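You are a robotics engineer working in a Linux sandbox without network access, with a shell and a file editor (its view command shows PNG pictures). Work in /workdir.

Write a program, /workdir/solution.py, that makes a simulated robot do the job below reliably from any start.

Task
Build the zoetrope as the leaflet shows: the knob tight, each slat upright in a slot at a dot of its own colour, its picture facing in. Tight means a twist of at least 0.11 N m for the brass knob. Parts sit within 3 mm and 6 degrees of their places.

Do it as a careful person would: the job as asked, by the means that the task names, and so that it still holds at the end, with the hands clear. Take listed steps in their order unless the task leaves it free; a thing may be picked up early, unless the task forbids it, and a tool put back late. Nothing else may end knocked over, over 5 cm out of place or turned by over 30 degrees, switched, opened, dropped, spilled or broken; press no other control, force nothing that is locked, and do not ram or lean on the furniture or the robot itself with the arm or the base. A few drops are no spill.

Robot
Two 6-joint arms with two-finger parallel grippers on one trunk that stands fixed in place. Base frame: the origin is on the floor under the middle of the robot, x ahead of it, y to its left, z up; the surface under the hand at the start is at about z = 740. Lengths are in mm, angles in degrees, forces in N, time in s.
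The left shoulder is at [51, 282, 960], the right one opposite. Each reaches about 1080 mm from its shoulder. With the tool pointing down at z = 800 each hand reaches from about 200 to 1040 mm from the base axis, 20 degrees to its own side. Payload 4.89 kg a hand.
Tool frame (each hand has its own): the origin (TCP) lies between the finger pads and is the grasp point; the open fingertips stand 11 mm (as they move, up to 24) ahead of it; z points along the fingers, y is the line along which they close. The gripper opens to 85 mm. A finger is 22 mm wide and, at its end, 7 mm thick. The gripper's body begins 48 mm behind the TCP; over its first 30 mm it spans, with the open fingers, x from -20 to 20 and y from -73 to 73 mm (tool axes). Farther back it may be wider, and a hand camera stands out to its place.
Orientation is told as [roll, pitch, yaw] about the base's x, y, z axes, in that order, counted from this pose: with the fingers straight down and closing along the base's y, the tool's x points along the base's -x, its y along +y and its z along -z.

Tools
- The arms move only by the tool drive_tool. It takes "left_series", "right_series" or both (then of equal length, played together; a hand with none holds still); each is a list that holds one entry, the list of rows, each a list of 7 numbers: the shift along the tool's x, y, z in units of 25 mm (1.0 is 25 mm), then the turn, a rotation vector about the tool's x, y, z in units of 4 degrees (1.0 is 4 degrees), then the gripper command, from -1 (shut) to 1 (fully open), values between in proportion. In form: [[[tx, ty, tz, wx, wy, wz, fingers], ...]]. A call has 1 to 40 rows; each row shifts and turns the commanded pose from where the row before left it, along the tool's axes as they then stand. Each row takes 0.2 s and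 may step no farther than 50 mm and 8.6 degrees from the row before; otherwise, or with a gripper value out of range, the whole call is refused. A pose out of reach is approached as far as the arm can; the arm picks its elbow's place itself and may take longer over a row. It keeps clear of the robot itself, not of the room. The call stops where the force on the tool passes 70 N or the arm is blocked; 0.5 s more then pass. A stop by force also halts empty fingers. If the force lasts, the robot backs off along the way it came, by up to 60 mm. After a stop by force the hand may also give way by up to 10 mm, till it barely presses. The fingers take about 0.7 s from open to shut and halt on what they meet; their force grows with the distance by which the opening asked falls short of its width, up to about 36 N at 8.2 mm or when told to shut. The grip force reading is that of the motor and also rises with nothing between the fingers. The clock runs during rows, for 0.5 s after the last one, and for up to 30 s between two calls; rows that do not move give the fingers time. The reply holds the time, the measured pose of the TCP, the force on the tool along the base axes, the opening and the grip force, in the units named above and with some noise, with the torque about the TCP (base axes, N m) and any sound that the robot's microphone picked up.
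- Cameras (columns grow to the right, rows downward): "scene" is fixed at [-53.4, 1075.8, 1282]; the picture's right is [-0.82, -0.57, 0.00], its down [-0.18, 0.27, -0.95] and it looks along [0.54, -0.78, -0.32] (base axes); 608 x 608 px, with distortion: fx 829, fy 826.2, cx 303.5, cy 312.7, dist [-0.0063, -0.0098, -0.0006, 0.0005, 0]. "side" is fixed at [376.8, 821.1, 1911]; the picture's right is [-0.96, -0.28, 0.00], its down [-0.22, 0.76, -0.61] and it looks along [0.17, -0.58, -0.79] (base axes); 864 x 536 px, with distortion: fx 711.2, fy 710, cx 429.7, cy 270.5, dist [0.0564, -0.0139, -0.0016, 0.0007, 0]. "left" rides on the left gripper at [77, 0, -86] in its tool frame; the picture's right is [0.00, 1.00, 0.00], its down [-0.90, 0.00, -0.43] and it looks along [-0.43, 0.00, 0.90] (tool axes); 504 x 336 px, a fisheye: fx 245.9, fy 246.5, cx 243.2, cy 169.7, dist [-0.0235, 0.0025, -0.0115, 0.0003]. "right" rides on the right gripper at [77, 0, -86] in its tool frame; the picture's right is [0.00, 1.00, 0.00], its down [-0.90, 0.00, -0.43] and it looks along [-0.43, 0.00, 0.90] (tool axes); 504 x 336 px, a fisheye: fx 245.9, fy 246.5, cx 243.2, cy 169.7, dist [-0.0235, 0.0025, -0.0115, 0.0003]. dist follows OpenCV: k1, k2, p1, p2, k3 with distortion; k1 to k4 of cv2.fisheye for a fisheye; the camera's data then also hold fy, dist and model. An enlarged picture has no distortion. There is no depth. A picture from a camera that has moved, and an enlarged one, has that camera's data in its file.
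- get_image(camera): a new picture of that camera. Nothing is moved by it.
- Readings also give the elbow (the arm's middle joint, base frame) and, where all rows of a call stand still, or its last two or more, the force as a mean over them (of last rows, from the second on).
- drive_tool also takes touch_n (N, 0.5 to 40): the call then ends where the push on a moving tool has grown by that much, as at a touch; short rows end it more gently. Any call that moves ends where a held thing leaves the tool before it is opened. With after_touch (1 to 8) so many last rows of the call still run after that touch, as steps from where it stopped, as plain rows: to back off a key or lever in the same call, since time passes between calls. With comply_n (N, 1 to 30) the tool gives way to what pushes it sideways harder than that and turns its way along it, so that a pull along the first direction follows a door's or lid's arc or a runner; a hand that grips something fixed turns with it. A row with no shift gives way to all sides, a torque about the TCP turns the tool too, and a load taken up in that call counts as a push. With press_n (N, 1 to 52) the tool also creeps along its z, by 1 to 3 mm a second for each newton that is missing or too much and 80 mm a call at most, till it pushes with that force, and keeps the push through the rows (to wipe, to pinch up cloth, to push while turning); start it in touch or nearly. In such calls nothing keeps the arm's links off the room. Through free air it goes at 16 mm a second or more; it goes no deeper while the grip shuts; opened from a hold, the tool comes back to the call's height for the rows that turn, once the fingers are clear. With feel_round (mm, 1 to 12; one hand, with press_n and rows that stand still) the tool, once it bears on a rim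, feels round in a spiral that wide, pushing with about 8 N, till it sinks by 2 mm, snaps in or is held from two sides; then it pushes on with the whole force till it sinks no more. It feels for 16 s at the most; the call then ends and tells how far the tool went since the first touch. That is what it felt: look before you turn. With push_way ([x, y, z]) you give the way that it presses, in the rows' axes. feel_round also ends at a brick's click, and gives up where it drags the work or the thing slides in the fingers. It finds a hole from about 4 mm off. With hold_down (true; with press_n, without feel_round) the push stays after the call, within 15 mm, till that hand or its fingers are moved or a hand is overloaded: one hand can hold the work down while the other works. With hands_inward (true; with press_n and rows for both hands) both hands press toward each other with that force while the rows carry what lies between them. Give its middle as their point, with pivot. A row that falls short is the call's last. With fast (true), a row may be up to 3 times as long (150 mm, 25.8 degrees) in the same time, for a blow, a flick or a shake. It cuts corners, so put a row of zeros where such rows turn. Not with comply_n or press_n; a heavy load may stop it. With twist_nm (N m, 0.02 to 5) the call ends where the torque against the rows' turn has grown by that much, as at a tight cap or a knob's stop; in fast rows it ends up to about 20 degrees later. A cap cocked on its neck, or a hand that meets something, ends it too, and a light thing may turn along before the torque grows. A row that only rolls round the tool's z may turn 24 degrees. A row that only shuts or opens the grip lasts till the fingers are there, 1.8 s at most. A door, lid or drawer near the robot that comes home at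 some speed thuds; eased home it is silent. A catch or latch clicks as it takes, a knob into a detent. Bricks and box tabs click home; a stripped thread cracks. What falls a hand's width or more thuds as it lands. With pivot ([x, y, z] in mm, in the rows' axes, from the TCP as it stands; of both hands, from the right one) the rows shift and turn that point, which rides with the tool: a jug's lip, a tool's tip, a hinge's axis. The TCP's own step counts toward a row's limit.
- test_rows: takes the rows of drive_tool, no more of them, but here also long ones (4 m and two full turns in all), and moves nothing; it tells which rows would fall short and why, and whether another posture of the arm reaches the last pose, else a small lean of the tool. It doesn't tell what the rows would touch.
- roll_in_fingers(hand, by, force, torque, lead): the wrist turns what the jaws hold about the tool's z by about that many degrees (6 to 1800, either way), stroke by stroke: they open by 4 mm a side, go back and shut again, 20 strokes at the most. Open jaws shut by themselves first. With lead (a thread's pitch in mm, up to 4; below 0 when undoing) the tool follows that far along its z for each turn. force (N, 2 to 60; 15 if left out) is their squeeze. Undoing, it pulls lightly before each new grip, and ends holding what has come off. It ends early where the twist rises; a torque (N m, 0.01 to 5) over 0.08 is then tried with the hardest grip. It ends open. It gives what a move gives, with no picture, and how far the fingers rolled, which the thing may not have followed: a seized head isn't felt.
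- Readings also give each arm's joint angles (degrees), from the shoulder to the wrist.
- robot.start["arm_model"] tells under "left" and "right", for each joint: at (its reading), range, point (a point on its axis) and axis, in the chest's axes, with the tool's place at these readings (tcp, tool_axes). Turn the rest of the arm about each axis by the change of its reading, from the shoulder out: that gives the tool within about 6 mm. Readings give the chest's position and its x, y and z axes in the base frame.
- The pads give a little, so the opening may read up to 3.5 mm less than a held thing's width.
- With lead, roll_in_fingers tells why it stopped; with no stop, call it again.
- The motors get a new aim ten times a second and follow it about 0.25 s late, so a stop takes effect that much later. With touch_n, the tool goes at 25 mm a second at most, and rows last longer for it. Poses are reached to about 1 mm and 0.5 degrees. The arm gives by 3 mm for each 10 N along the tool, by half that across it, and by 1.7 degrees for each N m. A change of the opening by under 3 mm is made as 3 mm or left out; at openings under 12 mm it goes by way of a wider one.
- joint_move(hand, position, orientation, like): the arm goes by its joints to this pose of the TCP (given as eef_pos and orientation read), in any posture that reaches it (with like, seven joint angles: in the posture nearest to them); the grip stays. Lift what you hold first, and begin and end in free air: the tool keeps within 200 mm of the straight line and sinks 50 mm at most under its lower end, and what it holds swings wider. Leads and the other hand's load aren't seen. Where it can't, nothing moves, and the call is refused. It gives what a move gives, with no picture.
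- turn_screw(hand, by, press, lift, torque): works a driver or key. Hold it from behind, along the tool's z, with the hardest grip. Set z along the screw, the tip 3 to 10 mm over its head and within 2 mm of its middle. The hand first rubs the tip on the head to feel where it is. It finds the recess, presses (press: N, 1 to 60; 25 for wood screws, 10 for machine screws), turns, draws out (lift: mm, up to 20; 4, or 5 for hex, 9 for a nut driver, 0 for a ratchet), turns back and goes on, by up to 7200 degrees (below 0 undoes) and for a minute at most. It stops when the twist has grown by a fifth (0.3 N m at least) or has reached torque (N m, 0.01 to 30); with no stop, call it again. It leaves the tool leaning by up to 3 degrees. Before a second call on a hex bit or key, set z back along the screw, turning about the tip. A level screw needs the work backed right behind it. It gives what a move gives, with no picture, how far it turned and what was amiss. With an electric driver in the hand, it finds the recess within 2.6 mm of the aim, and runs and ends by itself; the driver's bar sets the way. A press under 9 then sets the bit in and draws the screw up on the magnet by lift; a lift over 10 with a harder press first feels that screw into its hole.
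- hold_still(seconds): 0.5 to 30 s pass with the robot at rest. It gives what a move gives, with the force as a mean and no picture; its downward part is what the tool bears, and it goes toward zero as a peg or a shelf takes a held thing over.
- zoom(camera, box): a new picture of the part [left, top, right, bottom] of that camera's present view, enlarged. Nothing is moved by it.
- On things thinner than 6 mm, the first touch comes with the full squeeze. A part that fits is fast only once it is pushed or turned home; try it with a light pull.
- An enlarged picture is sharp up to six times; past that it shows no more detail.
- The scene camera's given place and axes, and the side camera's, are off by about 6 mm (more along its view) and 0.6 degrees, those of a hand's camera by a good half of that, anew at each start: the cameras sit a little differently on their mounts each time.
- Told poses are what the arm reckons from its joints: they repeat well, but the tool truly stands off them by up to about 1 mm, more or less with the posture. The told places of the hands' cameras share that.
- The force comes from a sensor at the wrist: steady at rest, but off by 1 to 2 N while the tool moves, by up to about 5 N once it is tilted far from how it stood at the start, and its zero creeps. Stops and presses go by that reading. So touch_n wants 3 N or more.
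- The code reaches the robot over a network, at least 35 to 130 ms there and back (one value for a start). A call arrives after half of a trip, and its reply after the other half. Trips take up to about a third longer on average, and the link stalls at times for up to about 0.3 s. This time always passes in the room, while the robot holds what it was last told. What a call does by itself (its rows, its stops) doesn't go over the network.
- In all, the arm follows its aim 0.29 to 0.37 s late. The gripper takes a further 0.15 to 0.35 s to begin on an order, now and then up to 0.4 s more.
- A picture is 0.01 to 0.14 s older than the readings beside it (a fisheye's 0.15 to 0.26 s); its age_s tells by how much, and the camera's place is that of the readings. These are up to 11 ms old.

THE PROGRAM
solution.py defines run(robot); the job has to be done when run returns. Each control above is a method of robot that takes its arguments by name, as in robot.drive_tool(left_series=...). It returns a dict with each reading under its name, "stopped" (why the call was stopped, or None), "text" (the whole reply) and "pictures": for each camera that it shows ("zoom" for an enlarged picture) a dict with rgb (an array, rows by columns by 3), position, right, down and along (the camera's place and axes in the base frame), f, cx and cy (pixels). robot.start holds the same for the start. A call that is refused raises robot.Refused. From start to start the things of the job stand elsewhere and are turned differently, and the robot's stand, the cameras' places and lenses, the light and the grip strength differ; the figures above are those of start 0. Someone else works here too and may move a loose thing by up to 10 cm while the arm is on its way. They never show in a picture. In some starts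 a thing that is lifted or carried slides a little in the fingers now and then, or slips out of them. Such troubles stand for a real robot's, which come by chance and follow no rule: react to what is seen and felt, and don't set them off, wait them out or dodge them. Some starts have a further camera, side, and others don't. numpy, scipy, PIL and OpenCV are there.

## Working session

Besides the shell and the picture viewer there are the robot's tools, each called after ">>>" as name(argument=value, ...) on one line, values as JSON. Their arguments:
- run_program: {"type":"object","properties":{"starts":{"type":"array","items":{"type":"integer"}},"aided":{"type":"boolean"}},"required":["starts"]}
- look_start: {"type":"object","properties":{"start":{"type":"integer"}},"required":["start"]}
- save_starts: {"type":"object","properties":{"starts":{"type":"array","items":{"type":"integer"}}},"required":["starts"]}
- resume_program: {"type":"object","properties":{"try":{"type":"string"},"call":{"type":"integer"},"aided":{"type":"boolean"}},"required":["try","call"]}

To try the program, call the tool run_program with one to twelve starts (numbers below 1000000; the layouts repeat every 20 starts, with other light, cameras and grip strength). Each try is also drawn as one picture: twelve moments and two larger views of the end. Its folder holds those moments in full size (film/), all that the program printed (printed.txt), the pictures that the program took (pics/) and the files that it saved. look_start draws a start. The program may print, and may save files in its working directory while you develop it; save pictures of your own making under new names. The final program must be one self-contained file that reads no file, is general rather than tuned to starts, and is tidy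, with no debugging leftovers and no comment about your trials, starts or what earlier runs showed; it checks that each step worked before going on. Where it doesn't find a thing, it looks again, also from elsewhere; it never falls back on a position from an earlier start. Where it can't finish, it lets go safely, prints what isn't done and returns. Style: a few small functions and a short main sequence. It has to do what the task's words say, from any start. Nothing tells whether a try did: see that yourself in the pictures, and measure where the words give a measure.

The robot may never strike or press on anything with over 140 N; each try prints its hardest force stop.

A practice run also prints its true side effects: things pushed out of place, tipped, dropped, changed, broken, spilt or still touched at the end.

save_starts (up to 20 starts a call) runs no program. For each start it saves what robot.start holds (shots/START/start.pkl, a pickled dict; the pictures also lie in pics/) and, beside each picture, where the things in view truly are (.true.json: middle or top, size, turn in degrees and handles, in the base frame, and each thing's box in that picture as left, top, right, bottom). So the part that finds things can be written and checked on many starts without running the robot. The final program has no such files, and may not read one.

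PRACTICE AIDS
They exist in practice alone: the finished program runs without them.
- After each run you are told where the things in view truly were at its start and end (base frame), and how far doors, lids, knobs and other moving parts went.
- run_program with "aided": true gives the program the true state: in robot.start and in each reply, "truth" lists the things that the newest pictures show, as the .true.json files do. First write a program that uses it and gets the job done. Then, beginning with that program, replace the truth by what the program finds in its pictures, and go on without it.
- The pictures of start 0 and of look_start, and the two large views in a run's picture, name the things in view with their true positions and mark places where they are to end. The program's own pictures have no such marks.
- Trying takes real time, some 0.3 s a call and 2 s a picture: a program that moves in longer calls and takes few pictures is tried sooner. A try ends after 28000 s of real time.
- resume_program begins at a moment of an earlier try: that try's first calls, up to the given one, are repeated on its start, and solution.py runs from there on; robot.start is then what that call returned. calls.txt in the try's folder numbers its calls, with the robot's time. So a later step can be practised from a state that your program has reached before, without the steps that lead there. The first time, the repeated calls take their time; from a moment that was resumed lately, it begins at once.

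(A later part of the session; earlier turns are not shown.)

```bash
cd /workdir; cat dev/src/30_edges.py dev/src/40_bench.py
```

```text
# ---------------------------------------------------------------- fitting a part's outlines to pictures

def outline(picture, pose, points, count):
    """Points (in the part's frame) spread along the outline of a convex patch, with its outward normals in pixels."""
    pixels = picture.pixels(pose(points))
    hull = cv2.convexHull(pixels.astype(np.float32), returnPoints=False)[:, 0]
    hull = np.append(hull, hull[0])
    sides = np.diff(pixels[hull], axis=0)
    run = np.append(0, np.cumsum(np.linalg.norm(sides, axis=1)))
    along = np.interp((np.arange(count) + 0.5) / count * run[-1], run, np.arange(len(hull)))
    side = np.minimum(along.astype(int), len(sides) - 1)
    share = (along - side)[:, None]
    return points[hull[side]] * (1 - share) + points[hull[side + 1]] * share, unit(sides[side] @ [[0, -1], [1, 0]])


def shows(picture, kind, pose):
    """A slat is not made out edge on, and its panel only from the front."""
    front = unit(picture.camera.place - kind.middle(pose)) @ pose.axes[:, 0]
    return "slat" not in kind.name or (front if kind is SLAT else abs(front)) > 0.15


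def match(picture, kind, pose, radius):
    """Shifts the part, level and by up to radius, to where its outlines agree best: (agreement up to 1, its middle)."""
    middle = kind.middle(pose)
    shrink = max(1, int(picture.scale(middle) * kind.grain + 0.3))
    half = int(np.ceil(radius * picture.scale(middle) / shrink))
    window = np.arange(-half, half + 1)
    count = max(40 // len(kind.patches), 8)
    score = 0.0
    for points, measure in kind.patches:
        local, normals = outline(picture, pose, points, count)
        field = picture.directions(measure, shrink)
        at = np.rint((picture.pixels(pose(local)) + 0.5) / shrink + 0.5).astype(int)
        rows = np.clip(at[:, 1, None, None] + window[:, None], 0, field.shape[0] - 1)
        columns = np.clip(at[:, 0, None, None] + window, 0, field.shape[1] - 1)
        score = score + (field[rows, columns] * (normals @ [1, -1j])[:, None, None].astype(np.complex64)).real.mean(0)
    row, column = np.unravel_index(np.argmax(score), score.shape)
    shifted = picture.on_level(picture.pixels(middle) + window[[column, row]] * shrink, middle[2])
    return score[row, column] / len(kind.patches), shifted


def matches(pictures, kind, guesses, radius):
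    """Each guess moved to where the pictures show it best, the best first: (agreement, pose)."""
    found = []
    for guess in guesses:
        if all(shows(picture, kind, guess) for picture in pictures):
            scores, middles = zip(*(match(picture, kind, guess, radius) for picture in pictures))
            rays = [unit(middle - picture.camera.place) for picture, middle in zip(pictures, middles)]
            across = [np.eye(3) - 0.999 * np.outer(ray, ray) for ray in rays]
            crossing = np.linalg.solve(sum(across), sum(map(np.matmul, across, middles)))
            found.append((np.mean(scores), kind.posed(crossing, guess.axes)))
    return sorted(found, key=lambda one: -one[0])


@dataclass
class Edges:
    """Where a picture shows the edges that belong to points of a part."""
    picture: Picture
    points: np.ndarray
    normals: np.ndarray
    pixels: np.ndarray
    clear: np.ndarray

    def misses(self, pose):
        return np.sum((self.picture.pixels(pose(self.points)) - self.pixels) * self.normals, axis=1)

    def quality(self, pose):
        """The share of the outline that has an edge where it should."""
        allowed = max(0.45 * self.picture.scale(pose.place), 1.2)
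        return float(np.mean(self.clear & (np.abs(self.misses(pose)) < allowed)))


def find_edges(picture, kind, pose, reach):
    """Looks across the outlines, up to reach (mm) either way, for the steepest fall of each patch's measure."""
    scale = picture.scale(kind.middle(pose))
    steps = np.arange(-1.0, 1.01, 0.05) * max(reach * scale, 2.0)
    found = []
    for points, measure in kind.patches:
        local, normals = outline(picture, pose, points, max(160 // len(kind.patches), 24))
        at = picture.pixels(pose(local))
        lines = at[:, None] + steps[:, None] * normals[:, None]
        slopes = map_coordinates(picture.falls(measure), [lines[..., 1], lines[..., 0]], order=1)
        fall = (slopes * (normals @ [1, -1j])[:, None]).real
        peak = np.maximum(fall - 0.7 * fall.max(1, keepdims=True), 0)
        peak *= np.abs(steps - steps[fall.argmax(1), None]) < 3
        offset = peak @ steps / (peak.sum(1) + 1e-9)
        clear = (fall.max(1) > 0.025) & (np.abs(offset) < 0.85 * steps[-1])
        found.append((local, normals, at + offset[:, None] * normals, clear))
    return Edges(picture, *map(np.concatenate, zip(*found)))


def solve(edges, guess, freedom, camera_free=False):
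    """The pose that lays the outlines on the edges, and the camera's error if that is left free.

    freedom tells how far the guess may be off: along and about the base's axes, laid through the outlines' middle.
    """
    spread = np.concatenate([freedom, camera_free * np.array([3, 3, 3, 0.35, 0.35, 0.35]), [0.5]])
    free = np.flatnonzero(spread)
    frame = upright(guess(edges[0].points.mean(0)))
    in_frame = frame.inverse() @ guess

    def apply(values):
        change = np.zeros(13)
        change[free] = values * spread[free]
        if camera_free:
            for seen in edges:
                seen.picture.correct(change[6:12])
        return frame.nudged(change[:6]) @ in_frame, change[6:12], change[12]

    def misses(values):
        moved, _, swell = apply(values)
        gaps = np.concatenate([(seen.misses(moved) + swell)[seen.clear] for seen in edges])
        return np.concatenate([0.6 * gaps / (1 + gaps ** 2 / 1.5) ** (0.2 if camera_free else 0.4), values])

    return apply(least_squares(misses, np.zeros(len(free)), max_nfev=40).x)[:2]


def fit(pictures, kind, guess, freedom):
    """Refines a pose that is within about 2 mm: (its quality in the worst picture, pose)."""
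    pose = guess
    for reach in (2.5 * kind.grain + 0.3, 1.3 * kind.grain + 0.2, 0.8):
        edges = [find_edges(picture, kind, pose, reach) for picture in pictures]
        pose = solve(edges, guess, freedom)[0]
    note_fit(pictures, kind, pose, edges)  #dbg
    return min(seen.quality(pose) for seen in edges), pose


def spot(pictures, kind, guesses, radius):
    """Finds a part near the best of these guesses: (quality, pose). An unusual lean has to fit clearly better."""
    best = [pose for _, pose in matches(pictures, kind, guesses, radius)[:3]]
    usual, leaning = (max((fit(pictures, kind, pose, [3, 3, 6, leans, leans, 8]) for pose in best),
                          key=lambda one: one[0], default=(0.0, guesses[0])) for leans in (kind.leans, 12))
    return leaning if leaning[0] > usual[0] + 0.12 else usual


def covered(picture, place, solids):
    """Whether the picture shows one of these solids at this place."""
    hulls = (cv2.convexHull(picture.pixels(points).astype(np.float32)) for points in solids)
    return any(cv2.pointPolygonTest(hull, tuple(picture.pixels(place)), False) > 0 for hull in hulls)


def search(pictures, kind, places, solids, colour=""):
    """Likely parts of this kind round these places and off the solids, the best first."""
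    found, parts = [], []
    cell = block(range(-32, 33, 2), range(-32, 33, 2), [0])
    for picture in pictures:
        mat = np.median(picture.rgb, axis=(0, 1))
        for middle in places[picture.holds(places)]:
            if not colour or share_of(colour, picture.colours(middle + cell), mat) > 0.06:
                found += [(*best, picture) for best in matches([picture], kind, kind.postures(middle), 29)[:1]]
        picture.fields.clear()
    for agreement, pose, picture in sorted(found, key=lambda one: -one[0]):
        middle = kind.middle(pose)
        if agreement > 0.5 and all(apart(middle, other.middle) > max(kind.radius, 22) for other in parts):
            seen = colour_of(picture, kind, pose)
            if seen in (SLAT_COLOURS if kind is SLAT else [colour]) and not covered(picture, middle, solids):
                parts.append(Part(kind, pose, seen))
    return parts
# ---------------------------------------------------------------- finding things

# A view is told by where the thing lies in the tool's frame, and by the tool's yaw and pitch.
OVERHEAD, ASLANT, HIGH_OVERHEAD, HIGH_ASLANT = np.array([[77.0, 0, 165], [-45, 0, 165], [77, 0, 240], [-70, 0, 270]])
FAR_VIEWS = [(HIGH_ASLANT, 0), (HIGH_OVERHEAD, 50), (HIGH_ASLANT, -120)]
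FAR_SLAT_VIEWS = [(HIGH_ASLANT, 0), (HIGH_ASLANT, 50), (HIGH_ASLANT, -50)]
NEAR_VIEWS = [(ASLANT, 45), (ASLANT, -45), (OVERHEAD, 0), (ASLANT, -125), (ASLANT, 125)]
NEAR_SLAT_VIEWS = [(ASLANT, 30), (ASLANT, -30), (ASLANT, 0, -10)]
CALIBRATION_VIEWS = [((77, 0, 160), 0, 0), ((77, 0, 160), 80, 0), ((77, 0, 160), 160, 0), ((77, 0, 160), -80, 0),
                     ((77, 0, 290), -40, 0), ((77, 0, 160), 0, -30), ((0, 0, 190), 120, 25), ((30, 70, 160), 0, 0),
                     ((0, 0, 170), -70, -25)]
KIT = {BASE: 1, DISC: 1, SLAT: 12, BEARING: 2, WASHER: 1, KNOB: 1, COLLAR: 1}


class Bench:
    """The two hands and what they have seen."""

    def __init__(self, robot):
        self.left, self.right = Hand(robot, "left"), Hand(robot, "right")
        self.mat = MAT_GUESS
        self.loose = dict(KIT)    # how many parts of each kind are still to be fitted
        self.parts = []           # where they were seen
        self.strays = []          # places where a missing part may have come to lie
        self.fixtures = []        # points of the base and of empty pegs and holders
        self.missed = []          # grasps that have failed
        self.spindle = None       # its tip
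        self.slots = None
        self.filled = set()
        self.surveys = 0

    def other(self, hand):
        return self.right if hand is self.left else self.left

    def use(self, hand):
        """Gives this hand the room."""
        self.other(hand).park()
        return hand

    def nearer(self, place):
        return self.left if place[1] > 0 else self.right

    def on_axis(self, height):
        """The place in the spindle at this height over the mat."""
        return at_height(self.spindle, self.mat + height)

    def photograph(self):
        """Pictures of the whole table, each time from other places."""
        shift, pictures = [(0, 0), (-45, 55), (25, -60)][self.surveys % 3], []
        self.surveys += 1
        for hand, columns in ((self.left, (330, 80)), (self.right, (-420, -170))):
            hand.park()
            self.use(hand).grip(85)
            for y, xs in zip(columns, ((450, 620, 790), (790, 620, 450))):
                for x in xs:
                    hand.travel(hand.drawn_in(Pose(np.array([x + shift[0], y + shift[1], 1080.0]), tool())))
                    pictures.append(hand.zoom([125, 25, 361, 215]))
        return pictures

    def places(self, *heights):
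        """A grid at these heights over the mat: over the whole table until the base is found, then round that."""
        if self.spindle is None:
            return block(range(280, 1050, 56), range(-720, 620, 56), self.mat + np.array(heights))
        return self.on_axis(0) + block(range(-224, 200, 56), range(-476, 477, 56), heights)

    def survey(self, pictures):
        """Looks for all the loose parts, as they stand in the kit; one that is hidden now is not forgotten."""
        solids = self.fixtures[:1]
        if not self.loose[DISC]:
            solids.append(turned_shape((DISC_RADIUS, -55), (SLOT_RING + 3, 28), at=self.spindle))
        for kind, count in self.loose.items():
            found = search(pictures, kind, self.places(kind.stands + kind.height / 2), solids) if count else []
            for part in found[:count]:
                self.note(part)
            solids += [part.body for part in found[:count] if kind is not SLAT]
        dbg("survey", *[f"\n     {p} {np.round(p.pose.place)} {p.pose.tilt:.0f}" for p in self.parts])  #dbg

    def seek_stray(self, pictures, kind, colour):
        """Looks for a part that may have fallen, on to the mat or on to something; one at the drum is dealt with first."""
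        kind = FALLEN_SLATS.get(colour, kind)
        solids = [turned_shape((15, -80), (15, 10), at=self.spindle)]
        solids += [self.slots[index](CORNERS) for index in self.filled if SLOT_COLOURS[index] == colour]
        self.strays = search(pictures, kind, self.places(10, 58), solids, colour)[:5]
        dbg("strays", *[f"\n     {p} {np.round(p.middle)} {p.pose.tilt:.0f}" for p in self.strays])  #dbg
        if colour and self.strays and apart(self.strays[0].middle, self.spindle) < DISC_RADIUS + SLAT.height / 2:
            self.parts.append(self.strays.pop(0))

    def look_round(self, kind, colour):
        pictures = self.photograph()
        self.survey(pictures)
        if self.spindle is not None:
            self.seek_stray(pictures, kind, colour)

    def known(self, kind, colour=""):
        """The likeliest place of such a part. If none is left, looks the table over again."""
        def candidates():
            parts = sorted(self.parts, key=lambda part: not part.fallen) + self.strays
            return [part for part in parts if (part.colour == colour if colour else part.kind is kind)]

        if not candidates():
            self.look_round(kind, colour)
        if not candidates():
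            raise Trouble(f"no {Part(kind, None, colour)} is in sight")
        return candidates()[0]

    def note(self, part):
        """Remembers a part in place of whatever was thought to be there; a fallen slat can pass for a standing one."""
        def another(other):
            return np.linalg.norm(other.middle - part.middle) > (70 if part.fallen and other.colour == part.colour else 14)

        self.parts = [*filter(another, self.parts), part]

    def forget(self, part):
        self.parts, self.strays = ([other for other in parts if other is not part] for parts in (self.parts, self.strays))

    def obstacles(self, part, slots):
        """Points that the gripper has to keep clear of when it takes this part, with slats in these slots."""
        solids = self.fixtures + [other.body for other in self.parts if other is not part or part.fallen]
        if not self.loose[DISC]:
            solids.append(self.on_axis(STACK[2][1] - DISC.height) + DISC.body)
        if not self.loose[KNOB]:
            solids.append(self.on_axis(STACK[-1][1]) + KNOB.body)
        return np.concatenate(solids + [self.slots[index](SLAT.body) for index in slots])


def view_of(hand, part, margin, offset, yaw=0.0, pitch=0.0):
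    """A picture of a part; a standing slat is looked at from the front."""
    front = bearing_of(-part.pose.axes[:, 0]) if part.kind is SLAT else 0.0
    place = at_height(part.middle, max(part.middle[2], MAT_GUESS))
    return hand.view(place, part.kind.radius + margin, offset, front + yaw, pitch)


def confirm(hand, part):
    """Checks from a safe height that the part is what and where it was thought to be."""
    radius, guesses, best = 45 if part.fallen else 22, part.kind.postures(part.middle), 0.0
    for view in FAR_SLAT_VIEWS if part.kind is SLAT else FAR_VIEWS:
        picture = view_of(hand, part, radius + 10, *view)
        quality, pose = spot([picture], part.kind, guesses, radius)
        dbg("confirm", part, part.kind.middle(pose), quality, colour_of(picture, part.kind, pose))  #dbg
        if quality > max(best, 0.6) and colour_of(picture, part.kind, pose) == part.colour:
            part.pose, best = pose, quality
        if best > 0.85:
            break
    return best > 0


def measure(hand, part):
    """Makes the part's pose exact from two views that agree."""
    pictures = []
    for view in NEAR_SLAT_VIEWS if part.kind is SLAT else NEAR_VIEWS:
        picture = view_of(hand, part, 22, *view)
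        for earlier in pictures:
            quality, pose = spot([earlier, picture], part.kind, [part.pose] + part.kind.postures(part.middle), 20)
            dbg("measure", part, part.kind.middle(pose), "tilt", pose.tilt, quality)  #dbg
            if quality > 0.6 and pose(part.kind.body)[:, 2].min() > MAT_GUESS - 14:
                part.pose = pose
                return True
        pictures.append(picture)
    return False


def shows_bore(hand, knob):
    """Whether the knob lies on its dome, which its outline does not tell."""
    picture = view_of(hand, knob, 22, *NEAR_VIEWS[1])
    dbg("bore", spot([picture], KNOB_BORE, [upright(knob.middle + 9.5 * Z)], 3)[0])  #dbg
    return spot([picture], KNOB_BORE, [upright(knob.middle + 9.5 * Z)], 3)[0] > 0.7


def calibrate(hand, part):
    """Works out the part's pose and how the camera sits on the hand, both from the same pictures."""
    kind, edges = part.kind, []
    for offset, yaw, pitch in CALIBRATION_VIEWS:
        picture = view_of(hand, part, 16, offset, yaw, pitch)
        quality, pose = spot([picture], kind, [part.pose], 14)
        if quality > 0.6:
            edges.append(find_edges(picture, kind, pose, 0.8))
    if len(edges) < len(CALIBRATION_VIEWS) - 2:
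        return False
    for _ in range(2):
        pose, camera_error = solve(edges, part.pose, [10, 10, 10, kind.leans, kind.leans, 5], camera_free=True)
        edges = [find_edges(seen.picture, kind, pose, 0.8) for seen in edges]
    dbg("calibrate", part, pose.place, "tilt", pose.tilt, np.array([seen.quality(pose) for seen in edges]), camera_error)  #dbg
    if min(seen.quality(pose) for seen in edges) < 0.55:
        return False
    part.pose, hand.camera_error = pose, camera_error
    return True


def examine(bench, hand, part, closely=measure):
    """Finds the part's exact pose; a part that is not there stays forgotten."""
    bench.forget(part)
    seated = [SLAT.middle(bench.slots[index]) for index in bench.filled]
    if not (confirm(hand, part) and closely(hand, part)) or any(np.linalg.norm(part.middle - one) < 8 for one in seated):
        raise Trouble(f"the {part} is not where it was seen")
    if part.kind is SLAT and abs(part.pose.place[2] - bench.mat) < 3 and part.pose.tilt < 7:
        part.pose = part.pose.at(bench.mat)
    bench.note(part)


def find_base(bench):
    base = bench.known(BASE)
    bench.forget(base)
    bench.loose[BASE] = 0
    bench.fixtures = [base.body]
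    bench.spindle = base.pose([0, 0, SPINDLE_TOP])


def calibrate_on(bench, hand, kind):
    """Calibrates this hand's camera; a bearing on its peg tells the height of the mat as well."""
    part = bench.known(kind)
    examine(bench, bench.use(hand), part, calibrate)
    if kind is BEARING:
        bench.mat = part.pose.place[2] - BEARING.stands
        bench.spindle = bench.on_axis(SPINDLE_TOP)


def find_spindle(bench, hand):
    """The tip of the spindle as this hand's camera sees it from straight above."""
    for yaw in (0, 60, -60):
        picture = hand.view(bench.spindle, 18, OVERHEAD - 50 * Z, yaw)
        guess = matches([picture], SPINDLE, [upright(bench.spindle)], 9)[0][1]
        quality, pose = fit([picture], SPINDLE, guess, [3, 3, 0, 0, 0, 0])
        dbg("spindle", hand.side, pose.place, quality)  #dbg
        if quality > 0.7:
            bench.spindle = pose.place
            return
    raise Trouble("the tip of the spindle is not in sight")


def look_at_disc(bench, hand):
    """Finds the slots of the disc on the spindle, in the same order each time, and checks the filled ones."""
    middle = bench.on_axis(STACK[2][1] - DISC.height / 2)
    picture = hand.view(middle + 25 * Z, 118, (55, 0, 190))
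    guess = matches([picture], DISC, DISC.postures(middle), 6)[0][1]
    quality, disc = fit([picture], DISC, guess, [3, 3, 0.3, 0, 0, 3])
    dbg("disc", hand.side, disc.place, bearing_of(disc.axes[:, 0]), quality)  #dbg
    if quality < 0.5:
        raise Trouble("the disc's dots are not in sight")
    slots, last = slots_of(picture, disc.at(guess.place[2])), bench.slots
    if last and apart(slots[0].place, last[0].place) > apart(slots[6].place, last[0].place):
        slots = slots[6:] + slots[:6]
    bench.slots, bench.filled = slots, {index for index in bench.filled if slot_is_filled(picture, slots, index)}
    bench.loose[SLAT] = len(slots) - len(bench.filled)
    dbg("filled", sorted(bench.filled))  #dbg
```

```bash
cd /workdir; cat dev/src/50_handle.py
```

```text
# ---------------------------------------------------------------- taking and carrying

NUDGES = sorted(((2.2 * x, 2.2 * y, 0) for x in range(-2, 3) for y in range(-2, 3) if abs(x * y) < 4), key=np.linalg.norm)
CLEAR_PLACE, CLEAR_YAW = 172 * spokes(155), 65.0
TIPPING_PITCH = 50.0
SPARE_PLACES = block([-48], [-315, -245, -175, 175, 245, 315], [0])


def grasps(part):
    """Ways to take a part: (tool pose, the part's pose in the tool, its width between the fingers)."""
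    kind, pose = part.kind, part.pose
    if part.fallen:
        return [(grasp, grasp.inverse() @ pose, width) for grasp, width in pinches(part)]
    if pose.tilt < 45:
        holds = [Pose((kind.tips + fingertips(kind.width)) * Z, tool(yaw))
                 for yaw in ((90, -90) if kind is SLAT else range(0, 360, 15))]
        return [(pose @ hold, hold.inverse(), kind.width) for hold in holds]
    found = []
    for yaw, pitch in itertools.product(range(0, 360, 15 if pose.tilt > 135 else 90), (-25, 0, 25, TIPPING_PITCH)):
        width = kind.height if pose.tilt < 135 and yaw % 180 else kind.width
        grasp = Pose(part.middle, tool(bearing_of(pose.axes[:, 2]) + yaw, pitch))
        grasp = grasp.nudged([0, 0, 6 - abs(pitch) / 20 - fingertips(width), 0, 0, 0])
        found.append((grasp, grasp.inverse() @ pose, width))
    return found


def pinches(part):
    """Tool poses that take a fallen slat across or by its ends, each with the width between the fingers."""
    *across, ends = part.pose.axes.T
    ways = [(axis, block([-1.5, 1.5], [-17, 17], [along]))
            for axis in across if abs(axis[2]) < 0.72 for along in range(6, 73, 11)]
    if abs(ends[2]) < 0.4:
        ways += [(ends, block([-1.5, 1.5], [aside - 4, aside + 4], [0, 78])) for aside in range(-12, 13, 4)]
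    for (closing, section), yaw, lean in itertools.product(ways, (90, -90), range(-20, 21, 10)):
        points, axes = part.pose(section), tool(bearing_of(closing) + yaw, lean)
        tips = at_height(points.mean(0), max(points[:, 2].min() - 4, points[:, 2].max() - 16))
        width = np.ptp(points @ axes[:, 1])
        yield Pose(tips - axes[:, 2] * fingertips(width), axes), width


def hand_over(pose):
    """The pose from which the hand goes down slowly: its fingertips are still above the slats."""
    return pose.at(max(pose.place[2] + 55, MAT_GUESS + 160))


def room_for(grasp, width, points):
    """How near the open gripper comes to these points on its way down."""
    return min(gripper_clearance(grasp.raised(by), min(width + FINGER_ROOM, 85), points) for by in (0, 25, 50))


def best_grasp(bench, hand, part, suits, slots):
    """The roomiest and most upright way to take the part that suits what follows; one that failed before comes last."""
    points, options = bench.obstacles(part, slots), []
    for grasp, held, width in grasps(part):
        room = room_for(grasp, width, points)
        failures = sum(apart(grasp.place, other.place) < 14 and abs(grasp.axes[:, 1] @ other.axes[:, 1]) > 0.85
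                       for other in bench.missed)
        awkward = (abs(hand.wrist(grasp)) / 60 + 30 * abs(grasp.axes[2, 1]) + 10 * abs(grasp.axes[2, 0])
                   + width / 20 + abs(part.kind.middle(held)[0]) / 12 + 7 * failures)
        if room > -1 and hand.reaches(hand_over(grasp)) and suits(held):
            options.append((min(room, 8) - awkward, grasp, held, width))
    if not options:
        raise Hindered(f"the {hand.side} hand has no way to take the {part}")
    dbg("take", part, "merit %.1f" % max(o[0] for o in options), "of", len(options))  #dbg
    return max(options, key=lambda option: option[0])[1:]


def grab(bench, hand, part, suits):
    """Goes down on to the part by feel, shuts the fingers and checks that it is between them."""
    grasp, held, width = best_grasp(bench, hand, part, suits, bench.filled)
    kind, opening = part.kind, min(width + FINGER_ROOM, 85)
    dbg("grasp", grasp.place, "yaw", yaw_of(grasp.axes), "lean", 180 - grasp.tilt, "width", float(width))  #dbg
    hand.travel(hand_over(grasp))
    hand.grip(opening)
    hand.descend(grasp)
    if hand.pose.place[2] < grasp.place[2] + (10 if part.fallen else 5):
        hand.grip(0)
        hand.least_gap = max(min(kind.width, width) - 4, 1.2)
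        if hand.least_gap < hand.gap < width + 2:
            held = hand.pose.inverse() @ grasp @ held
            hand.held = Part(kind, kind.posed(kind.middle(held) * [1, 0, 1], held.axes), part.colour)
            hand.taken_at = hand.pose
            bench.forget(part)
            note_held(hand, "gripped")  #dbg
            return
        hand.grip(opening)
    hand.back_off(30)
    bench.missed.append(grasp)
    raise Hindered(f"the fingers missed the {part}")


def take(bench, hand, part, suits):
    """Lifts a part out of its holder or off its peg; one that lies under the disc is first drawn out."""
    grab(bench, hand, part, suits)
    if len(part.kind.seat) and abs(part.pose.place[2] - bench.mat - part.kind.stands) < 3:
        bench.fixtures.append(part.pose(part.kind.seat))
    under = DISC_RADIUS + 6 - min(apart(point, bench.spindle) for point in part.body)
    if under > 0 and part.middle[2] < bench.mat + 45:
        outward = spokes(bearing_of(part.middle - bench.spindle))
        hand.move(Pose(hand.aim.place + under * outward + 6 * Z, hand.aim.axes), step=5)
    hand.rise(18, step=5)
    hand.move(hand.above(hand.aim, TRAVEL_Z))
    note_held(hand, "lifted")  #dbg


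def lower_into(hand, entrance, depth, enough):
    """Lowers the held part by feel into or on to its seat; where it lands on the rim, it tries beside that place.

    At the tool pose `entrance` the part's foot is level with the rim; it has gone in once it is `enough` lower.
    If it has slid in the fingers, the highest landing tells where the rim is.
    """
    def now():
        return entrance.place[2] - hand.pose.place[2]

    def sink(nudge):
        goal = Pose(entrance.place + turn(yaw_of(entrance.axes) * Z) @ nudge - depth * Z, entrance.axes)
        if sunk or hand.stopped:
            hand.back_off(now() - min([*sunk.values(), now()]) + 15)
            hand.move(goal.at(hand.aim.place[2]))
        for _ in range(2):
            touched = hand.feel(Pose(at_height(hand.aim.place, goal.place[2]), goal.axes), 1.2, comply_n=2)
            if not touched or now() > max(enough, depth - 10):
                break
        dbg("sunk", hand.held, nudge, now(), "of", depth, "moved", hand.pose.place[:2] - goal.place[:2])  #dbg
        sunk[nudge] = now()
        return sunk[nudge] > enough + min(0, *sunk.values())

    sunk = {}
    hand.feel(entrance.raised(9), 5)
    for nudge in NUDGES:
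        if sink(nudge):
            return
        deepest = max(sunk, key=sunk.get)
        if sunk[deepest] > enough + min(0, *sunk.values()) and sink(deepest):
            return
    hand.back_off(25)
    raise Trouble(f"the {hand.held} did not go into its place")


def put_back(bench, hand):
    """Lowers what the hand holds, by feel, to where it was taken from."""
    try:
        hand.back_off(25)
        bench.use(hand).travel(hand.above(hand.taken_at, TRAVEL_Z))
        if not hand.feel(hand.taken_at.raised(12), 5):
            hand.feel(hand.taken_at.raised(-5), 1.2, comply_n=2)
    except Trouble as trouble:
        print("While putting a part back:", trouble)
    if hand.held:
        bench.note(Part(hand.held.kind, hand.taken_at @ hand.held.pose, hand.held.colour))
        hand.let_go()
    hand.back_off(30)


def set_down(hand, goal, drop):
    """Lowers the held part until it touches, and lets go of it this much higher."""
    hand.travel(hand_over(goal))
    hand.descend(goal)
    hand.back_off(drop)
    hand.let_go()
    hand.rise(50, step=8)


def stand_aside(bench, index):
    """Takes a slat out of the drum again and stands it on the mat."""
    slat = Part(SLAT, bench.slots[index], SLOT_COLOURS[index])
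    hand = bench.use(bench.nearer(slat.middle))
    free = [place for place in bench.on_axis(0) + SPARE_PLACES
            if all(apart(place, other.middle) > 55 for other in bench.parts)]
    if not free:
        raise Trouble(f"there is no room on the mat for the {slat}")
    stand = upright(min(free, key=lambda place: apart(place, hand.shoulder)))
    bench.filled.remove(index)
    try:
        take(bench, hand, slat, lambda held: hand.reaches(hand_over(stand @ held.inverse())))
    except Trouble:
        bench.filled.add(index)
        raise
    set_down(hand, (stand @ hand.held.pose.inverse()).raised(-8), 1)
    bench.note(Part(SLAT, stand, slat.colour))


def make_room(bench, part):
    """Clears the drum of the slats that are in the way of the best grasp on this part."""
    grasp, _, width = best_grasp(bench, bench.nearer(part.middle), part, lambda held: True, slots=())
    for index in sorted(bench.filled):
        if room_for(grasp, width, bench.slots[index](SLAT.body)) < 1:
            stand_aside(bench, index)


def tip_up(bench, hand, part):
    """Brings a round part that is not upright to the clear place; once it is there, tips it by a quarter turn."""
    def turned(held):
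        """The tool's axes when it sets the part down."""
        by_its_ends = abs(held.axes[1, 2]) > 0.7
        return tool(CLEAR_YAW - 90 * by_its_ends, pitch_of(part.pose.axes @ held.axes.T) - 90 * there)

    def suits(held):
        axes = turned(held)
        return -45 < pitch_of(axes) < 30 and (not there or (axes @ held.axes - part.pose.axes)[2, 2] > 0.7)

    place = bench.on_axis(4) + CLEAR_PLACE
    there = apart(part.middle, place) < 30
    take(bench, hand, part, suits)
    axes = turned(hand.held.pose)
    set_down(hand, Pose(place - axes @ hand.held.middle, axes), 0)
    bench.note(Part(part.kind, upright(at_height(place, bench.mat))))


def lay_out(bench, part):
    """Moves a fallen slat to the clear place in front of the base; the hand leans so that it comes to lie flat."""
    hand = bench.use(bench.nearer(part.middle))
    examine(bench, hand, part)
    take(bench, hand, part, lambda held: True)
    normal, _, length = (POINTING_DOWN @ hand.held.pose.axes).T
    flatten = turn_of(swing(normal * np.copysign(1, normal[2]), Z))
    yaw = wrap(CLEAR_YAW - bearing_of(turn(flatten) @ length) + 15, 180) - 15
    axes = turn(yaw * Z) @ turn(unit(flatten) * min(np.linalg.norm(flatten), 15)) @ POINTING_DOWN
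    place = bench.on_axis(0) + CLEAR_PLACE
    set_down(hand, Pose(place - axes @ hand.held.middle, axes), 2)
    part.pose = part.kind.posed(place, *facing([CLEAR_YAW], 90))
    bench.note(part)


def pass_upright(bench, part, suits):
    """The left hand takes a laid-out slat by its edges, near its foot, and holds it upright for the right one."""
    giver, taker = bench.use(bench.left), bench.right
    examine(bench, giver, part)
    picture = view_of(giver, part, 12, OVERHEAD)
    _, pose = spot([picture], part.kind, [part.pose], 3)
    part.pose = part.kind.posed(part.middle, right_way_round(picture, part.kind, pose))
    if abs(part.pose.axes[2, 0]) < 0.97:
        raise Trouble(f"the {part} does not lie flat")
    take(bench, giver, part, lambda held: held.axes[0, 2] < -0.99 and held.place[0] < 20)
    giver.travel(Pose(bench.on_axis(250) - 130 * X, tool(-45, -90)))
    grab(bench, taker, Part(SLAT, giver.pose @ giver.held.pose, part.colour), suits)
    taker.taken_at = upright(part.middle) @ taker.held.pose.inverse()
    giver.let_go()
    giver.move(giver.aim.nudged([0, 0, -70, 0, 0, 0]), step=10)
    giver.move(Pose(giver.aim.place + [150, 170, 80], tool()))
    giver.park()
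```

```bash
cd /workdir; cat dev/src/60_build.py; cat dev/build.py; cat dev/t_inject2.py
```

```text
# ---------------------------------------------------------------- the steps

TIGHT, TWIST_ASKED = 0.11, 0.17


def on_spindle(bench, hand, held):
    """A tool pose within reach that has the held part upright with its foot at the spindle's tip, or None."""
    poses = [upright(bench.spindle, yaw) @ held.inverse() for yaw in range(0, 360, 15)]
    return min((pose for pose in poses if hand.reaches(pose.raised(60))), key=lambda pose: abs(hand.wrist(pose)),
               default=None)


def find_upright(bench, kind):
    """Gives a hand and a part of this kind that it has measured; one that has fallen over is stood up first."""
    for _ in range(5):
        part = bench.known(kind)
        hand = bench.use(bench.nearer(part.middle))
        find_spindle(bench, hand)
        examine(bench, hand, part)
        if kind is KNOB and part.pose.tilt < 45 and shows_bore(hand, part):
            part.pose = KNOB.posed(part.middle, *facing([0], 180))
        if part.pose.tilt < 45:
            return hand, part
        tip_up(bench, hand, part)
    raise Trouble(f"the {kind.name} does not stand upright")


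def bring_to_spindle(bench, kind, depth, enough):
    """Fetches a part and lowers it on to the spindle; the hand still holds it, unless it has slipped out."""
    hand, part = find_upright(bench, kind)
    try:
        take(bench, hand, part, lambda held: on_spindle(bench, hand, held))
        entrance = on_spindle(bench, hand, hand.held.pose)
        hand.travel(entrance.raised(20))
        lower_into(hand, entrance, depth, enough)
    except Slipped as trouble:
        print("Checking whether it fell on to the spindle:", trouble)
    return hand


def feel_top(bench, hand, gap, top):
    """Feels with the fingertips beside the spindle how far the stack stands over this height."""
    wanted = Pose(bench.on_axis(top + fingertips(gap)), tool(hand.heading(bench.spindle)))
    hand.rise(30, step=8)
    hand.travel(wanted.at(bench.spindle[2] + 50))
    hand.grip(gap)
    touched = hand.feel(wanted.raised(-7), 3)
    dbg("felt top", hand.pose.place[2] - wanted.place[2], touched)  #dbg
    return hand.pose.place[2] - wanted.place[2] if touched else -np.inf


def thread(bench, kind, top):
    """Puts a ring on the spindle; gives the hand that now rests on it and how far it still has to go down."""
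    depth = min(SPINDLE_TOP - (top - kind.height) + 3, 44 + fingertips(kind.width) + kind.tips)
    hand = bring_to_spindle(bench, kind, depth, 6)
    if hand.held:
        hand.let_go()
    off = feel_top(bench, hand, 34 if kind is DISC else 13, top)
    if off < -3:
        hand.back_off(20)
        raise Trouble(f"the {kind.name} is not on the spindle")
    bench.loose[kind] -= 1
    return hand, off


def press_home(hand, kind, off):
    """Bearings are push fits; the other rings are pressed only if they hang."""
    seated = hand.pose.place[2] - off
    for _ in range(4):
        if kind is BEARING or off > 1.5:
            hand.drive(hand.rest(12), press_n=50 if kind is BEARING else 30)
            off = hand.pose.place[2] - seated
            dbg("pressed", kind.name, off, hand.force)  #dbg
        if off < 1.5:
            break
    hand.back_off(18)
    if abs(off) > 2.5:
        raise Trouble(f"the {kind.name} is not seated: its top is {off:.0f} mm off")


def set_knob(bench):
    hand = bring_to_spindle(bench, KNOB, 9, 2)
    if not hand.held and feel_top(bench, hand, 0, SPINDLE_TOP + 5) < 0:
        hand.back_off(20)
        raise Trouble("the knob is not on the spindle")
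    if not hand.held:
        hand.back_off(10)
        hand.grip(KNOB.width + FINGER_ROOM)
        hand.feel(hand.aim.at(bench.spindle[2] - 3 + KNOB.tips + fingertips(KNOB.width)), 3)
    hand.held = None
    bench.loose[KNOB] = 0
    return hand


def screw_down(bench, hand):
    """Rolls the knob down its thread until the twist rises."""
    grasp = Pose(at_height(hand.pose.place, bench.spindle[2] - 3 + KNOB.tips + fingertips(KNOB.width)),
                 tool(hand.heading(bench.spindle)))
    lowest, rolled = bench.mat + STACK[-1][1] + KNOB.tips + fingertips(KNOB.width), 0.0
    for _ in range(7):
        reply = hand.call("roll_in_fingers", hand=hand.side, by=600, force=25, torque=TWIST_ASKED, lead=THREAD_PITCH)
        hand.read(reply)
        rolled += reply["fingers rolled"]
        dbg("rolled", rolled, hand.pose.place[2] - lowest, hand.stopped)  #dbg
        risen = "twist" in hand.stopped
        hand.aim, hand.fingers = hand.pose, (KNOB.width + FINGER_ROOM) / 42.5 - 1
        hand.move(grasp.at(max(grasp.place[2] - rolled / 360 * THREAD_PITCH, lowest)))
        if risen and rolled > 1200:
            return


def twist(hand):
    """Turns the knob on a little with the hardest grip; gives the greatest twist that it took."""
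    unloaded, twists = hand.torque[2], []
    hand.grip(0)
    while len(twists) < 8 and max(twists, default=0) < TWIST_ASKED + 0.02:
        hand.move(Pose(hand.aim.place, turn(-1.5 * Z) @ hand.aim.axes))
        twists.append(hand.torque[2] - unloaded)
    dbg("twists", unloaded, np.array(twists))  #dbg
    hand.grip(KNOB.width + FINGER_ROOM)
    return max(twists)


def tighten(bench, hand):
    """Gives what is amiss with the knob, if anything."""
    screw_down(bench, hand)
    tight = any(twist(hand) > TIGHT + 0.04 for _ in range(4))
    off = feel_top(bench, hand, 0, STACK[-1][1] + KNOB.height - 2)
    hand.back_off(20)
    return [] if tight and abs(off) < 2.5 else ["the knob is not screwed down tight"]


def turn_disc(bench, hand, by):
    """Takes the disc by its hub and turns it on its bearings."""
    grasp = Pose(bench.on_axis(STACK[2][1] - 13 + fingertips(DISC.width)), tool(hand.heading(bench.spindle) - by / 2))
    hand.grip(DISC.width + FINGER_ROOM)
    hand.travel(grasp.raised(70))
    if not hand.feel(grasp, 4):
        hand.grip(DISC.width - 3)
        hand.move(Pose(grasp.place, turn(by * Z) @ grasp.axes))
        hand.grip(DISC.width + FINGER_ROOM)
        bench.slots = [spun(bench, slot, by) for slot in bench.slots]
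    hand.back_off(70)


def spun(bench, slot, by):
    return upright(bench.spindle, by) @ upright(bench.spindle).inverse() @ slot


def at_mouth(slot, held):
    return (slot @ held.inverse()).raised(SLOT_MOUTH - SLOT_FLOOR)


def fetch_slat(bench, index, part):
    """Gives the hand that now holds the slat for this slot; turns the disc first if the slot is out of its reach."""
    def suits(held, by=0):
        return hand.reaches(at_mouth(spun(bench, bench.slots[index], by), held).at(TRAVEL_Z - 15))

    if part.fallen:
        lay_out(bench, part)
    hand = bench.use(bench.right if part.fallen else bench.nearer(part.middle))
    look_at_disc(bench, hand)
    holds = [held for _, held, _ in grasps(Part(SLAT, upright(part.middle)))]
    by = min((by for by in range(-165, 166, 15) if (all if part.fallen else any)(suits(held, by) for held in holds)), key=abs)
    if by:
        turn_disc(bench, hand, by + 15 * np.sign(by))
        look_at_disc(bench, hand)
    if part.fallen:
        pass_upright(bench, part, suits)
    else:
        examine(bench, hand, part)
        take(bench, hand, part, suits)
    return hand


def insert_slat(bench, index):
    """Stands a slat of this slot's colour in it. One that gets away is looked for at once, first of all in the slot."""
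    if index in bench.filled:
        return
    part = bench.known(SLAT, SLOT_COLOURS[index])
    try:
        hand = fetch_slat(bench, index, part)
        entrance = at_mouth(bench.slots[index], hand.held.pose)
        hand.travel(hand.above(entrance, TRAVEL_Z))
        lower_into(hand, entrance, 22, 5.5)
        hand.let_go()
        bench.filled.add(index)
        hand.rise(50, step=8)
        note_placed(hand, part, bench.slots[index])  #dbg
        look_at_disc(bench, hand)
        if index not in bench.filled:
            raise Slipped(f"the {part} did not stay in its slot")
    except Slipped:
        bench.look_round(SLAT, part.colour)
        in_slot = Part(SLAT, bench.slots[index], part.colour)
        if confirm(bench.use(bench.nearer(in_slot.middle)), in_slot):
            bench.parts.insert(0, in_slot)
        raise
    except Hindered:
        make_room(bench, part)
        raise


def insist(bench, step, *arguments):
    """Tries a step several times; after a failure the hands put back what they hold."""
    for tries_left in reversed(range(10)):
        try:
            return step(bench, *arguments)
        except Trouble as trouble:
            dbg("TROUBLE", step.__name__, trouble)  #dbg
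            for hand in (bench.left, bench.right):
                if hand.held:
                    put_back(bench, hand)
            if not tries_left:
                raise


def fill_slots(bench):
    """Gives the slats that are still missing; one that cannot be had now is tried again after the others."""
    for index in list(range(12)) * 3:
        try:
            insist(bench, insert_slat, index)
        except Trouble as trouble:
            print("Leaving a slot for later:", trouble)
    return [f"one {colour} slat is not in its slot" for index, colour in enumerate(SLOT_COLOURS) if index not in bench.filled]


def build(bench):
    """Gives what is amiss."""
    insist(bench, find_base)
    insist(bench, calibrate_on, bench.left, BEARING)
    insist(bench, calibrate_on, bench.right, DISC)
    for kind, top in STACK:
        hand, off = insist(bench, thread, kind, top)
        press_home(hand, kind, off)
    return tighten(bench, insist(bench, set_knob)) + fill_slots(bench)


def run(robot):
    bench = Bench(robot)
    try:
        amiss = build(bench)
    except Trouble as trouble:
        amiss = [f"{trouble}, so the later steps were left out"]
    finally:  #dbg
        dump(truth=robot.start.get("truth"))  #dbg
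    print("Not done: " + "; ".join(amiss) if amiss else "The zoetrope is built.")
    for hand in (bench.left, bench.right):
        try:
            hand.park()
        except Trouble as trouble:
            print("While clearing the hands:", trouble)
import sys,glob
final='--final' in sys.argv
extra=[a for a in sys.argv[1:] if not a.startswith('--')]
src=''
for f in sorted(glob.glob('/workdir/dev/src/*.py')): src+=open(f).read().rstrip('\n')+'\n\n\n'
src=src.rstrip('\n')+'\n'
if final: src=''.join(l for l in src.splitlines(True) if not l.rstrip().endswith('#dbg'))
else:
    open('/workdir/dev/lib.py','w').write(src+'\ndef dbg(*a): pass\ndef note_fit(*a): pass\n')
    src+='\n'+open('/workdir/dev/dbg.py').read()
    for f in extra: src+='\n'+open(f).read()
open('/workdir/solution.py','w').write(src)
# dev only: lets go of parts on purpose during the carry, to exercise the recovery
_drive=Hand.drive; _INJ={}
def _inject(self,rows,**o):
    I=_INJ
    if not I:
        rng=I['rng']=np.random.default_rng(int(abs(self.robot.start['pictures']['left']['position'][0]*1000+self.robot.start['pictures']['left']['f']*977))+2)
        I.update(knob=1,collar=int(rng.random()<0.6),bearing=int(rng.random()<0.6),washer=int(rng.random()<0.6),slots={int(rng.integers(2,5)),int(rng.integers(5,9))}); I['end']=max(I['slots'])+1
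    if self.held is not None and not o and _sys._getframe(2).f_code.co_name=='travel':
        f=_sys._getframe(3); rng=I['rng']; name=self.held.kind.name; share=None; lean=0
        if f.f_code.co_name=='bring_to_spindle' and I.get(name):
            I[name]-=1; share=0 if rng.random()<0.6 else rng.uniform(0.2,0.7); lean=rng.uniform(25,65) if name in('knob','collar') else 0
        if f.f_code.co_name=='insert_slat' and f.f_locals['index'] in I['slots']:
            I['slots'].remove(f.f_locals['index']); share=rng.uniform(0.6,1.05)
        if share is not None:
            k=int((len(rows)-2)*share)
            if k: _drive(self,rows[:k]); self.aim=self.pose
            if lean:
                goal=self.drawn_in(Pose(self.aim.place,turn(lean*spokes(rng.uniform(0,360)))@self.aim.axes)); _drive(self,self.rows([goal])+self.rest(2))
            w=self.gap; dbg('INJECT drop',self.held,self.pose.place,'lean %.0f'%lean,'filled',len(f.f_locals['bench'].filled))
            self.robot.drive_tool(**{self.side+'_series':[[[0.0]*6+[min((w+8)/42.5-1,1)]]]}); self.robot.hold_still(seconds=2)
            want=(self.held.colour+' '+name).strip()
            dbg('LANDED',[(t['centre'],t['tilt']) for t in self.robot.get_image(camera='scene').get('truth',[]) if want in t['name']])
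            return _drive(self,self.rest(5))
    return _drive(self,rows,**o)
Hand.drive=_inject
def fill_slots(bench):
    for index in list(range(_INJ['end']))*2:
        try: insist(bench,insert_slat,index)
        except Trouble as trouble: return ['gave up at slot %d'%index]
    return ['stopped on purpose with %d of %d filled'%(len(bench.filled),_INJ['end'])]
```

```bash
cd /workdir/runs/024_start52; cat printed.txt | head -20; grep -v '   \. ' debug.txt | grep -n -i -A70 'INJECT drop knob' | cut -c1-220 | head -130
```

```text
Checking whether it fell on to the spindle: the bearing slipped out of the fingers
Checking whether it fell on to the spindle: the washer slipped out of the fingers
Checking whether it fell on to the spindle: the knob slipped out of the fingers
Not done: the knob is not screwed down tight; stopped on purpose with 9 of 9 filled
237:875.5 INJECT drop knob [651.  206.3 974.3] lean 64 filled 0
238-875.5 LANDED []
239-896.0 felt top -4.54 False
240-897.8 TROUBLE set_knob the knob is not on the spindle
241-908.1    pic 91 photograph<look_round<known<find_upright<bring_to_spindle
242-910.6    pic 92 photograph<look_round<known<find_upright<bring_to_spindle
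243-913.1    pic 93 photograph<look_round<known<find_upright<bring_to_spindle
244-916.0    pic 94 photograph<look_round<known<find_upright<bring_to_spindle
245-918.5    pic 95 photograph<look_round<known<find_upright<bring_to_spindle
246-921.0    pic 96 photograph<look_round<known<find_upright<bring_to_spindle
247-928.9    pic 97 photograph<look_round<known<find_upright<bring_to_spindle
248-931.4    pic 98 photograph<look_round<known<find_upright<bring_to_spindle
249-933.9    pic 99 photograph<look_round<known<find_upright<bring_to_spindle
250-936.8    pic 100 photograph<look_round<known<find_upright<bring_to_spindle
251-939.3    pic 101 photograph<look_round<known<find_upright<bring_to_spindle
252-941.8    pic 102 photograph<look_round<known<find_upright<bring_to_spindle
253-941.8 survey 
254-     orange slat [ 674. -112.  749.] 0 
255-     green slat [ 674. -310.  749.] 0 
256-     purple slat [815. 195. 749.] 0 
257-     yellow slat [815. 327. 749.] 0 
258-     red slat [905. 262. 749.] 0 
259-     blue slat [905. 394. 749.] 0 
260-     yellow slat [905. 327. 749.] 0 
261-     blue slat [905. 195. 749.] 0 
262-     red slat [ 675. -179.  749.] 0 
263-     orange slat [815. 394. 749.] 0 
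264-     green slat [814. 262. 749.] 0 
265-     purple slat [ 674. -244.  749.] 0 
266-     knob [569. 213. 749.] 0
267-941.8 strays 
268-     knob [569. 213. 759.] 0 
269-     knob [544. 229. 807.] 90 
270-     knob [543. 196. 807.] 90 
271-     knob [919. 398. 759.] 90 
272-     knob [898. 390. 807.] 90
273-980.8    pic 103 look<view<find_spindle<find_upright<bring_to_spindle
274-980.8 spindle left [790.37  40.06 852.74] 1.0
275-985.3    pic 104 look<view<view_of<confirm<examine
276-985.3 confirm knob [569.65 215.12 757.18] 0.97 
277-989.7    pic 105 look<view<view_of<measure<examine
278-995.0    pic 106 look<view<view_of<measure<examine
279-995.0 measure knob [570.71 215.21 755.47] tilt 0.0 0.61
280-998.8    pic 107 look<view<view_of<shows_bore<find_upright
281-998.8 bore 0.38
282-998.8 take knob merit 6.4 of 22
283-998.8 grasp [570.71 215.21 770.68] yaw -1.16 lean 0.0 width 29.0
284-1028.0 sunk knob (0.0, 0.0, 0) -6.17 of 9 moved [-0.05 -0.28]
285-1036.4 sunk knob (-2.2, 0.0, 0) -4.87 of 9 moved [-0.12 -0.35]
286-1044.8 sunk knob (0.0, -2.2, 0) -6.37 of 9 moved [0.82 0.05]
287-1053.1 sunk knob (0.0, 2.2, 0) -6.27 of 9 moved [ 0.78 -0.1 ]
288-1061.4 sunk knob (2.2, 0.0, 0) -6.27 of 9 moved [ 0.63 -0.61]
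289-1069.9 sunk knob (-2.2, -2.2, 0) -4.57 of 9 moved [ 0.05 -0.02]
290-1078.5 sunk knob (-2.2, 2.2, 0) -5.07 of 9 moved [ 0.   -0.07]
291-1087.0 sunk knob (2.2, -2.2, 0) -5.77 of 9 moved [ 0.6  -0.18]
292-1095.5 sunk knob (2.2, 2.2, 0) -5.77 of 9 moved [ 0.86 -0.43]
293-1104.3 sunk knob (-4.4, 0.0, 0) -3.07 of 9 moved [-0.2  -0.02]
294-1126.8 rolled 150.0 15.6 the grip shut on nothing
295-1160.1 rolled 321.0 8.5 it turns too hard, or the strokes slip, at about 0.12 N m
296-1191.4 rolled 472.0 7.5 it turns too hard, or the strokes slip, at about 0.13 N m
297-1222.5 rolled 623.0 7.4 it turns too hard, or the strokes slip, at about 0.13 N m
298-1255.1 rolled 774.0 6.9 it turns too hard, or the strokes slip, at about 0.12 N m
299-1287.2 rolled 929.0 6.3 it turns too hard, or the strokes slip, at about 0.14 N m
300-1319.6 rolled 1080.0 5.5 it turns too hard, or the strokes slip, at about 0.13 N m
301-1335.1 twists 0.01 [0.09 0.08 0.07 0.08 0.07 0.07 0.06 0.06]
302-1351.6 twists 0.02 [ 0.05  0.04  0.05  0.01  0.04  0.02 -0.03  0.04]
303-1368.1 twists 0.02 [0.05 0.07 0.07 0.08 0.08 0.1  0.08 0.09]
304-1384.4 twists 0.02 [0.07 0.06 0.07 0.06 0.06 0.04 0.03 0.04]
305-1397.8 felt top -5.64 False
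306-1403.5    pic 108 look<view<look_at_disc<fetch_slat<insert_slat
307-1403.5 disc left [789.56  39.69 796.96] -0.28 0.93
```

```bash
cd /workdir; cat dev/off.py dev/dbg.py; ls runs/024_start52 | head; ls runs/024_start52/pics | wc -l
```

```text
import sys,pickle; sys.path.insert(0,'/workdir/dev')
import numpy as np,cv2
import lib; from lib import *
np.set_printoptions(precision=2,suppress=True,linewidth=160)
class FakeHand:
    def __init__(s,side,err): s.side=side; s.camera_error=err
def pic(d,err=None):
    p=Picture.__new__(Picture); p.rgb=cv2.imdecode(d['jpg'],1); p.focal=d['f']; p.middle=d['middle']; p.told=Pose(*d['told']); p.tool=Pose(*d['tool']); p.gap=d['gap']; p.fields={}
    e=d['err'] if err is None else err[d['side']]
    p.hand=FakeHand(d['side'],e); p.correct(e); p.truth=d['truth']; p.tag=d['tag']; p.time=d['time']; return p
def load(run,err=None):
    L=pickle.load(open(f'/workdir/runs/{run}/log.pkl','rb')); P=[pic(d,err) for d in L['pics']]
    for i,p in enumerate(P): p.n=i
    return P,L
def draw(p,*sets,k=1):
    a=cv2.resize(p.rgb[:,:,::-1].copy(),None,fx=k,fy=k,interpolation=cv2.INTER_CUBIC)
    for s,c in zip(sets,[(0,255,0),(255,0,255),(255,255,0),(0,0,255),(255,255,255),(0,255,255)]*9):
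        for u in (p.pixels(np.atleast_2d(s))+.5)*k-.5: cv2.circle(a,tuple(int(v) for v in np.round(u*8)),6,c,-1,cv2.LINE_AA,3)
    cv2.putText(a,str(getattr(p,'n','')),(3,14),0,0.5,(0,255,255),1); return a
def mont(ims,cols,h=400,out='/tmp/m.png'):
    r=[]
    for a in ims:
        k=h/max(a.shape[:2]); a=cv2.resize(a,None,fx=k,fy=k,interpolation=cv2.INTER_AREA if k<1 else cv2.INTER_CUBIC)
        if a.ndim==2: a=cv2.cvtColor(a,cv2.COLOR_GRAY2BGR)
        r.append(np.pad(a,((0,h-a.shape[0]),(0,h-a.shape[1]),(0,0))))
    while len(r)%cols: r.append(np.zeros_like(r[0]))
    cv2.imwrite(out,np.vstack([np.hstack(r[i:i+cols]) for i in range(0,len(r),cols)]))
def circ(c,r,n=36): return np.array(c)+r*spokes(np.arange(n)*360/n)

def outl(p,kind,pose,n=60): return np.concatenate([pose(outline(p,pose,pts,max(n//len(kind.patches),10))[0]) for pts,_ in kind.patches])
import pickle as _pickle, sys as _sys, json as _json
_LOG=open('debug.txt','w'); _PICS=[]; _TRUTH=[None]; _TIME=[0]
def dbg(*a):
    _LOG.write('%.1f '%_TIME[0]+' '.join(str(np.round(x,2)) if isinstance(x,(np.ndarray,float)) else str(x) for x in a)+'\n'); _LOG.flush()
_CALL=['']
def note_call(h,rows,o): _CALL[0]='%d rows %s'%(len(rows),o or '')
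def note_reply(h,r):
    _TIME[0]=r['time']
    if r.get('truth'): _TRUTH[0]=r['truth']
    if not r.get('pictures'):
        dbg('   .',h.side[0],_CALL[0],r[h.side+'_eef_pos'],r[h.side+'_orientation'],'gap',h.gap,'F',r[h.side+'_force'],'T',r[h.side+'_wrist_torque'],(h.stopped or '')[:110], '|'.join(l for l in r['text'].split('\n') if not l.startswith(('left','right','chest','time','stopped')))[:300])
    _CALL[0]=''
def keep(p):
    f=_sys._getframe(2); names=[]
    while f and len(names)<5: names.append(f.f_code.co_name); f=f.f_back
    p.n=len(_PICS)
    _PICS.append(dict(tag='<'.join(names),side=p.hand.side,jpg=cv2.imencode('.png',p.rgb)[1],f=p.focal,middle=p.middle,told=(p.told.place,p.told.axes),tool=(p.tool.place,p.tool.axes),gap=p.gap,err=np.array(p.hand.camera_error),truth=_TRUTH[0],time=_TIME[0]))
    dbg('   pic',p.n,_PICS[-1]['tag']); return p
def dump(**k): _pickle.dump(dict(pics=_PICS,**k),open('log.pkl','wb'))
def note_truth(r):
    if r.get('truth'): _TRUTH[0]=r['truth']
def note_fit(pictures,kind,pose,edges):
    for p,e in zip(pictures,edges): _PICS[p.n].setdefault('fits',[]).append((kind.name,pose.place,pose.axes,e.quality(pose)))
_AIDED=[None]
def _truth(hand,name,near):
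    if not hand.robot.start.get('truth'): return None
    T=[t for t in hand.robot.get_image(camera=hand.side)['truth'] if name in t['name']]
    t=min(T,key=lambda t:np.linalg.norm(np.array(t['centre'])-near),default=None)
    return t
def note_held(hand,tag):
    p=hand.held; m=p.kind.middle(hand.pose@p.pose); t=_truth(hand,(p.colour+" "+p.kind.name.split()[-1]).strip(),m)
    if t: dbg('HELD',tag,t['name'],'off',hand.pose.inverse()(t['centre'])-p.kind.middle(p.pose),'tilt',t['tilt'],'gap',hand.gap)
def note_placed(hand,part,slot):
    t=_truth(hand,part.colour+' slat',SLAT.middle(slot))
    if t: dbg('PLACED',t['name'],'off',slot.inverse()(t['centre'])-[0,0,39],'tilt',t['tilt'])
calls.txt
debug.txt
film
film.png
log.pkl
pics
printed.txt
solution.py
532
```

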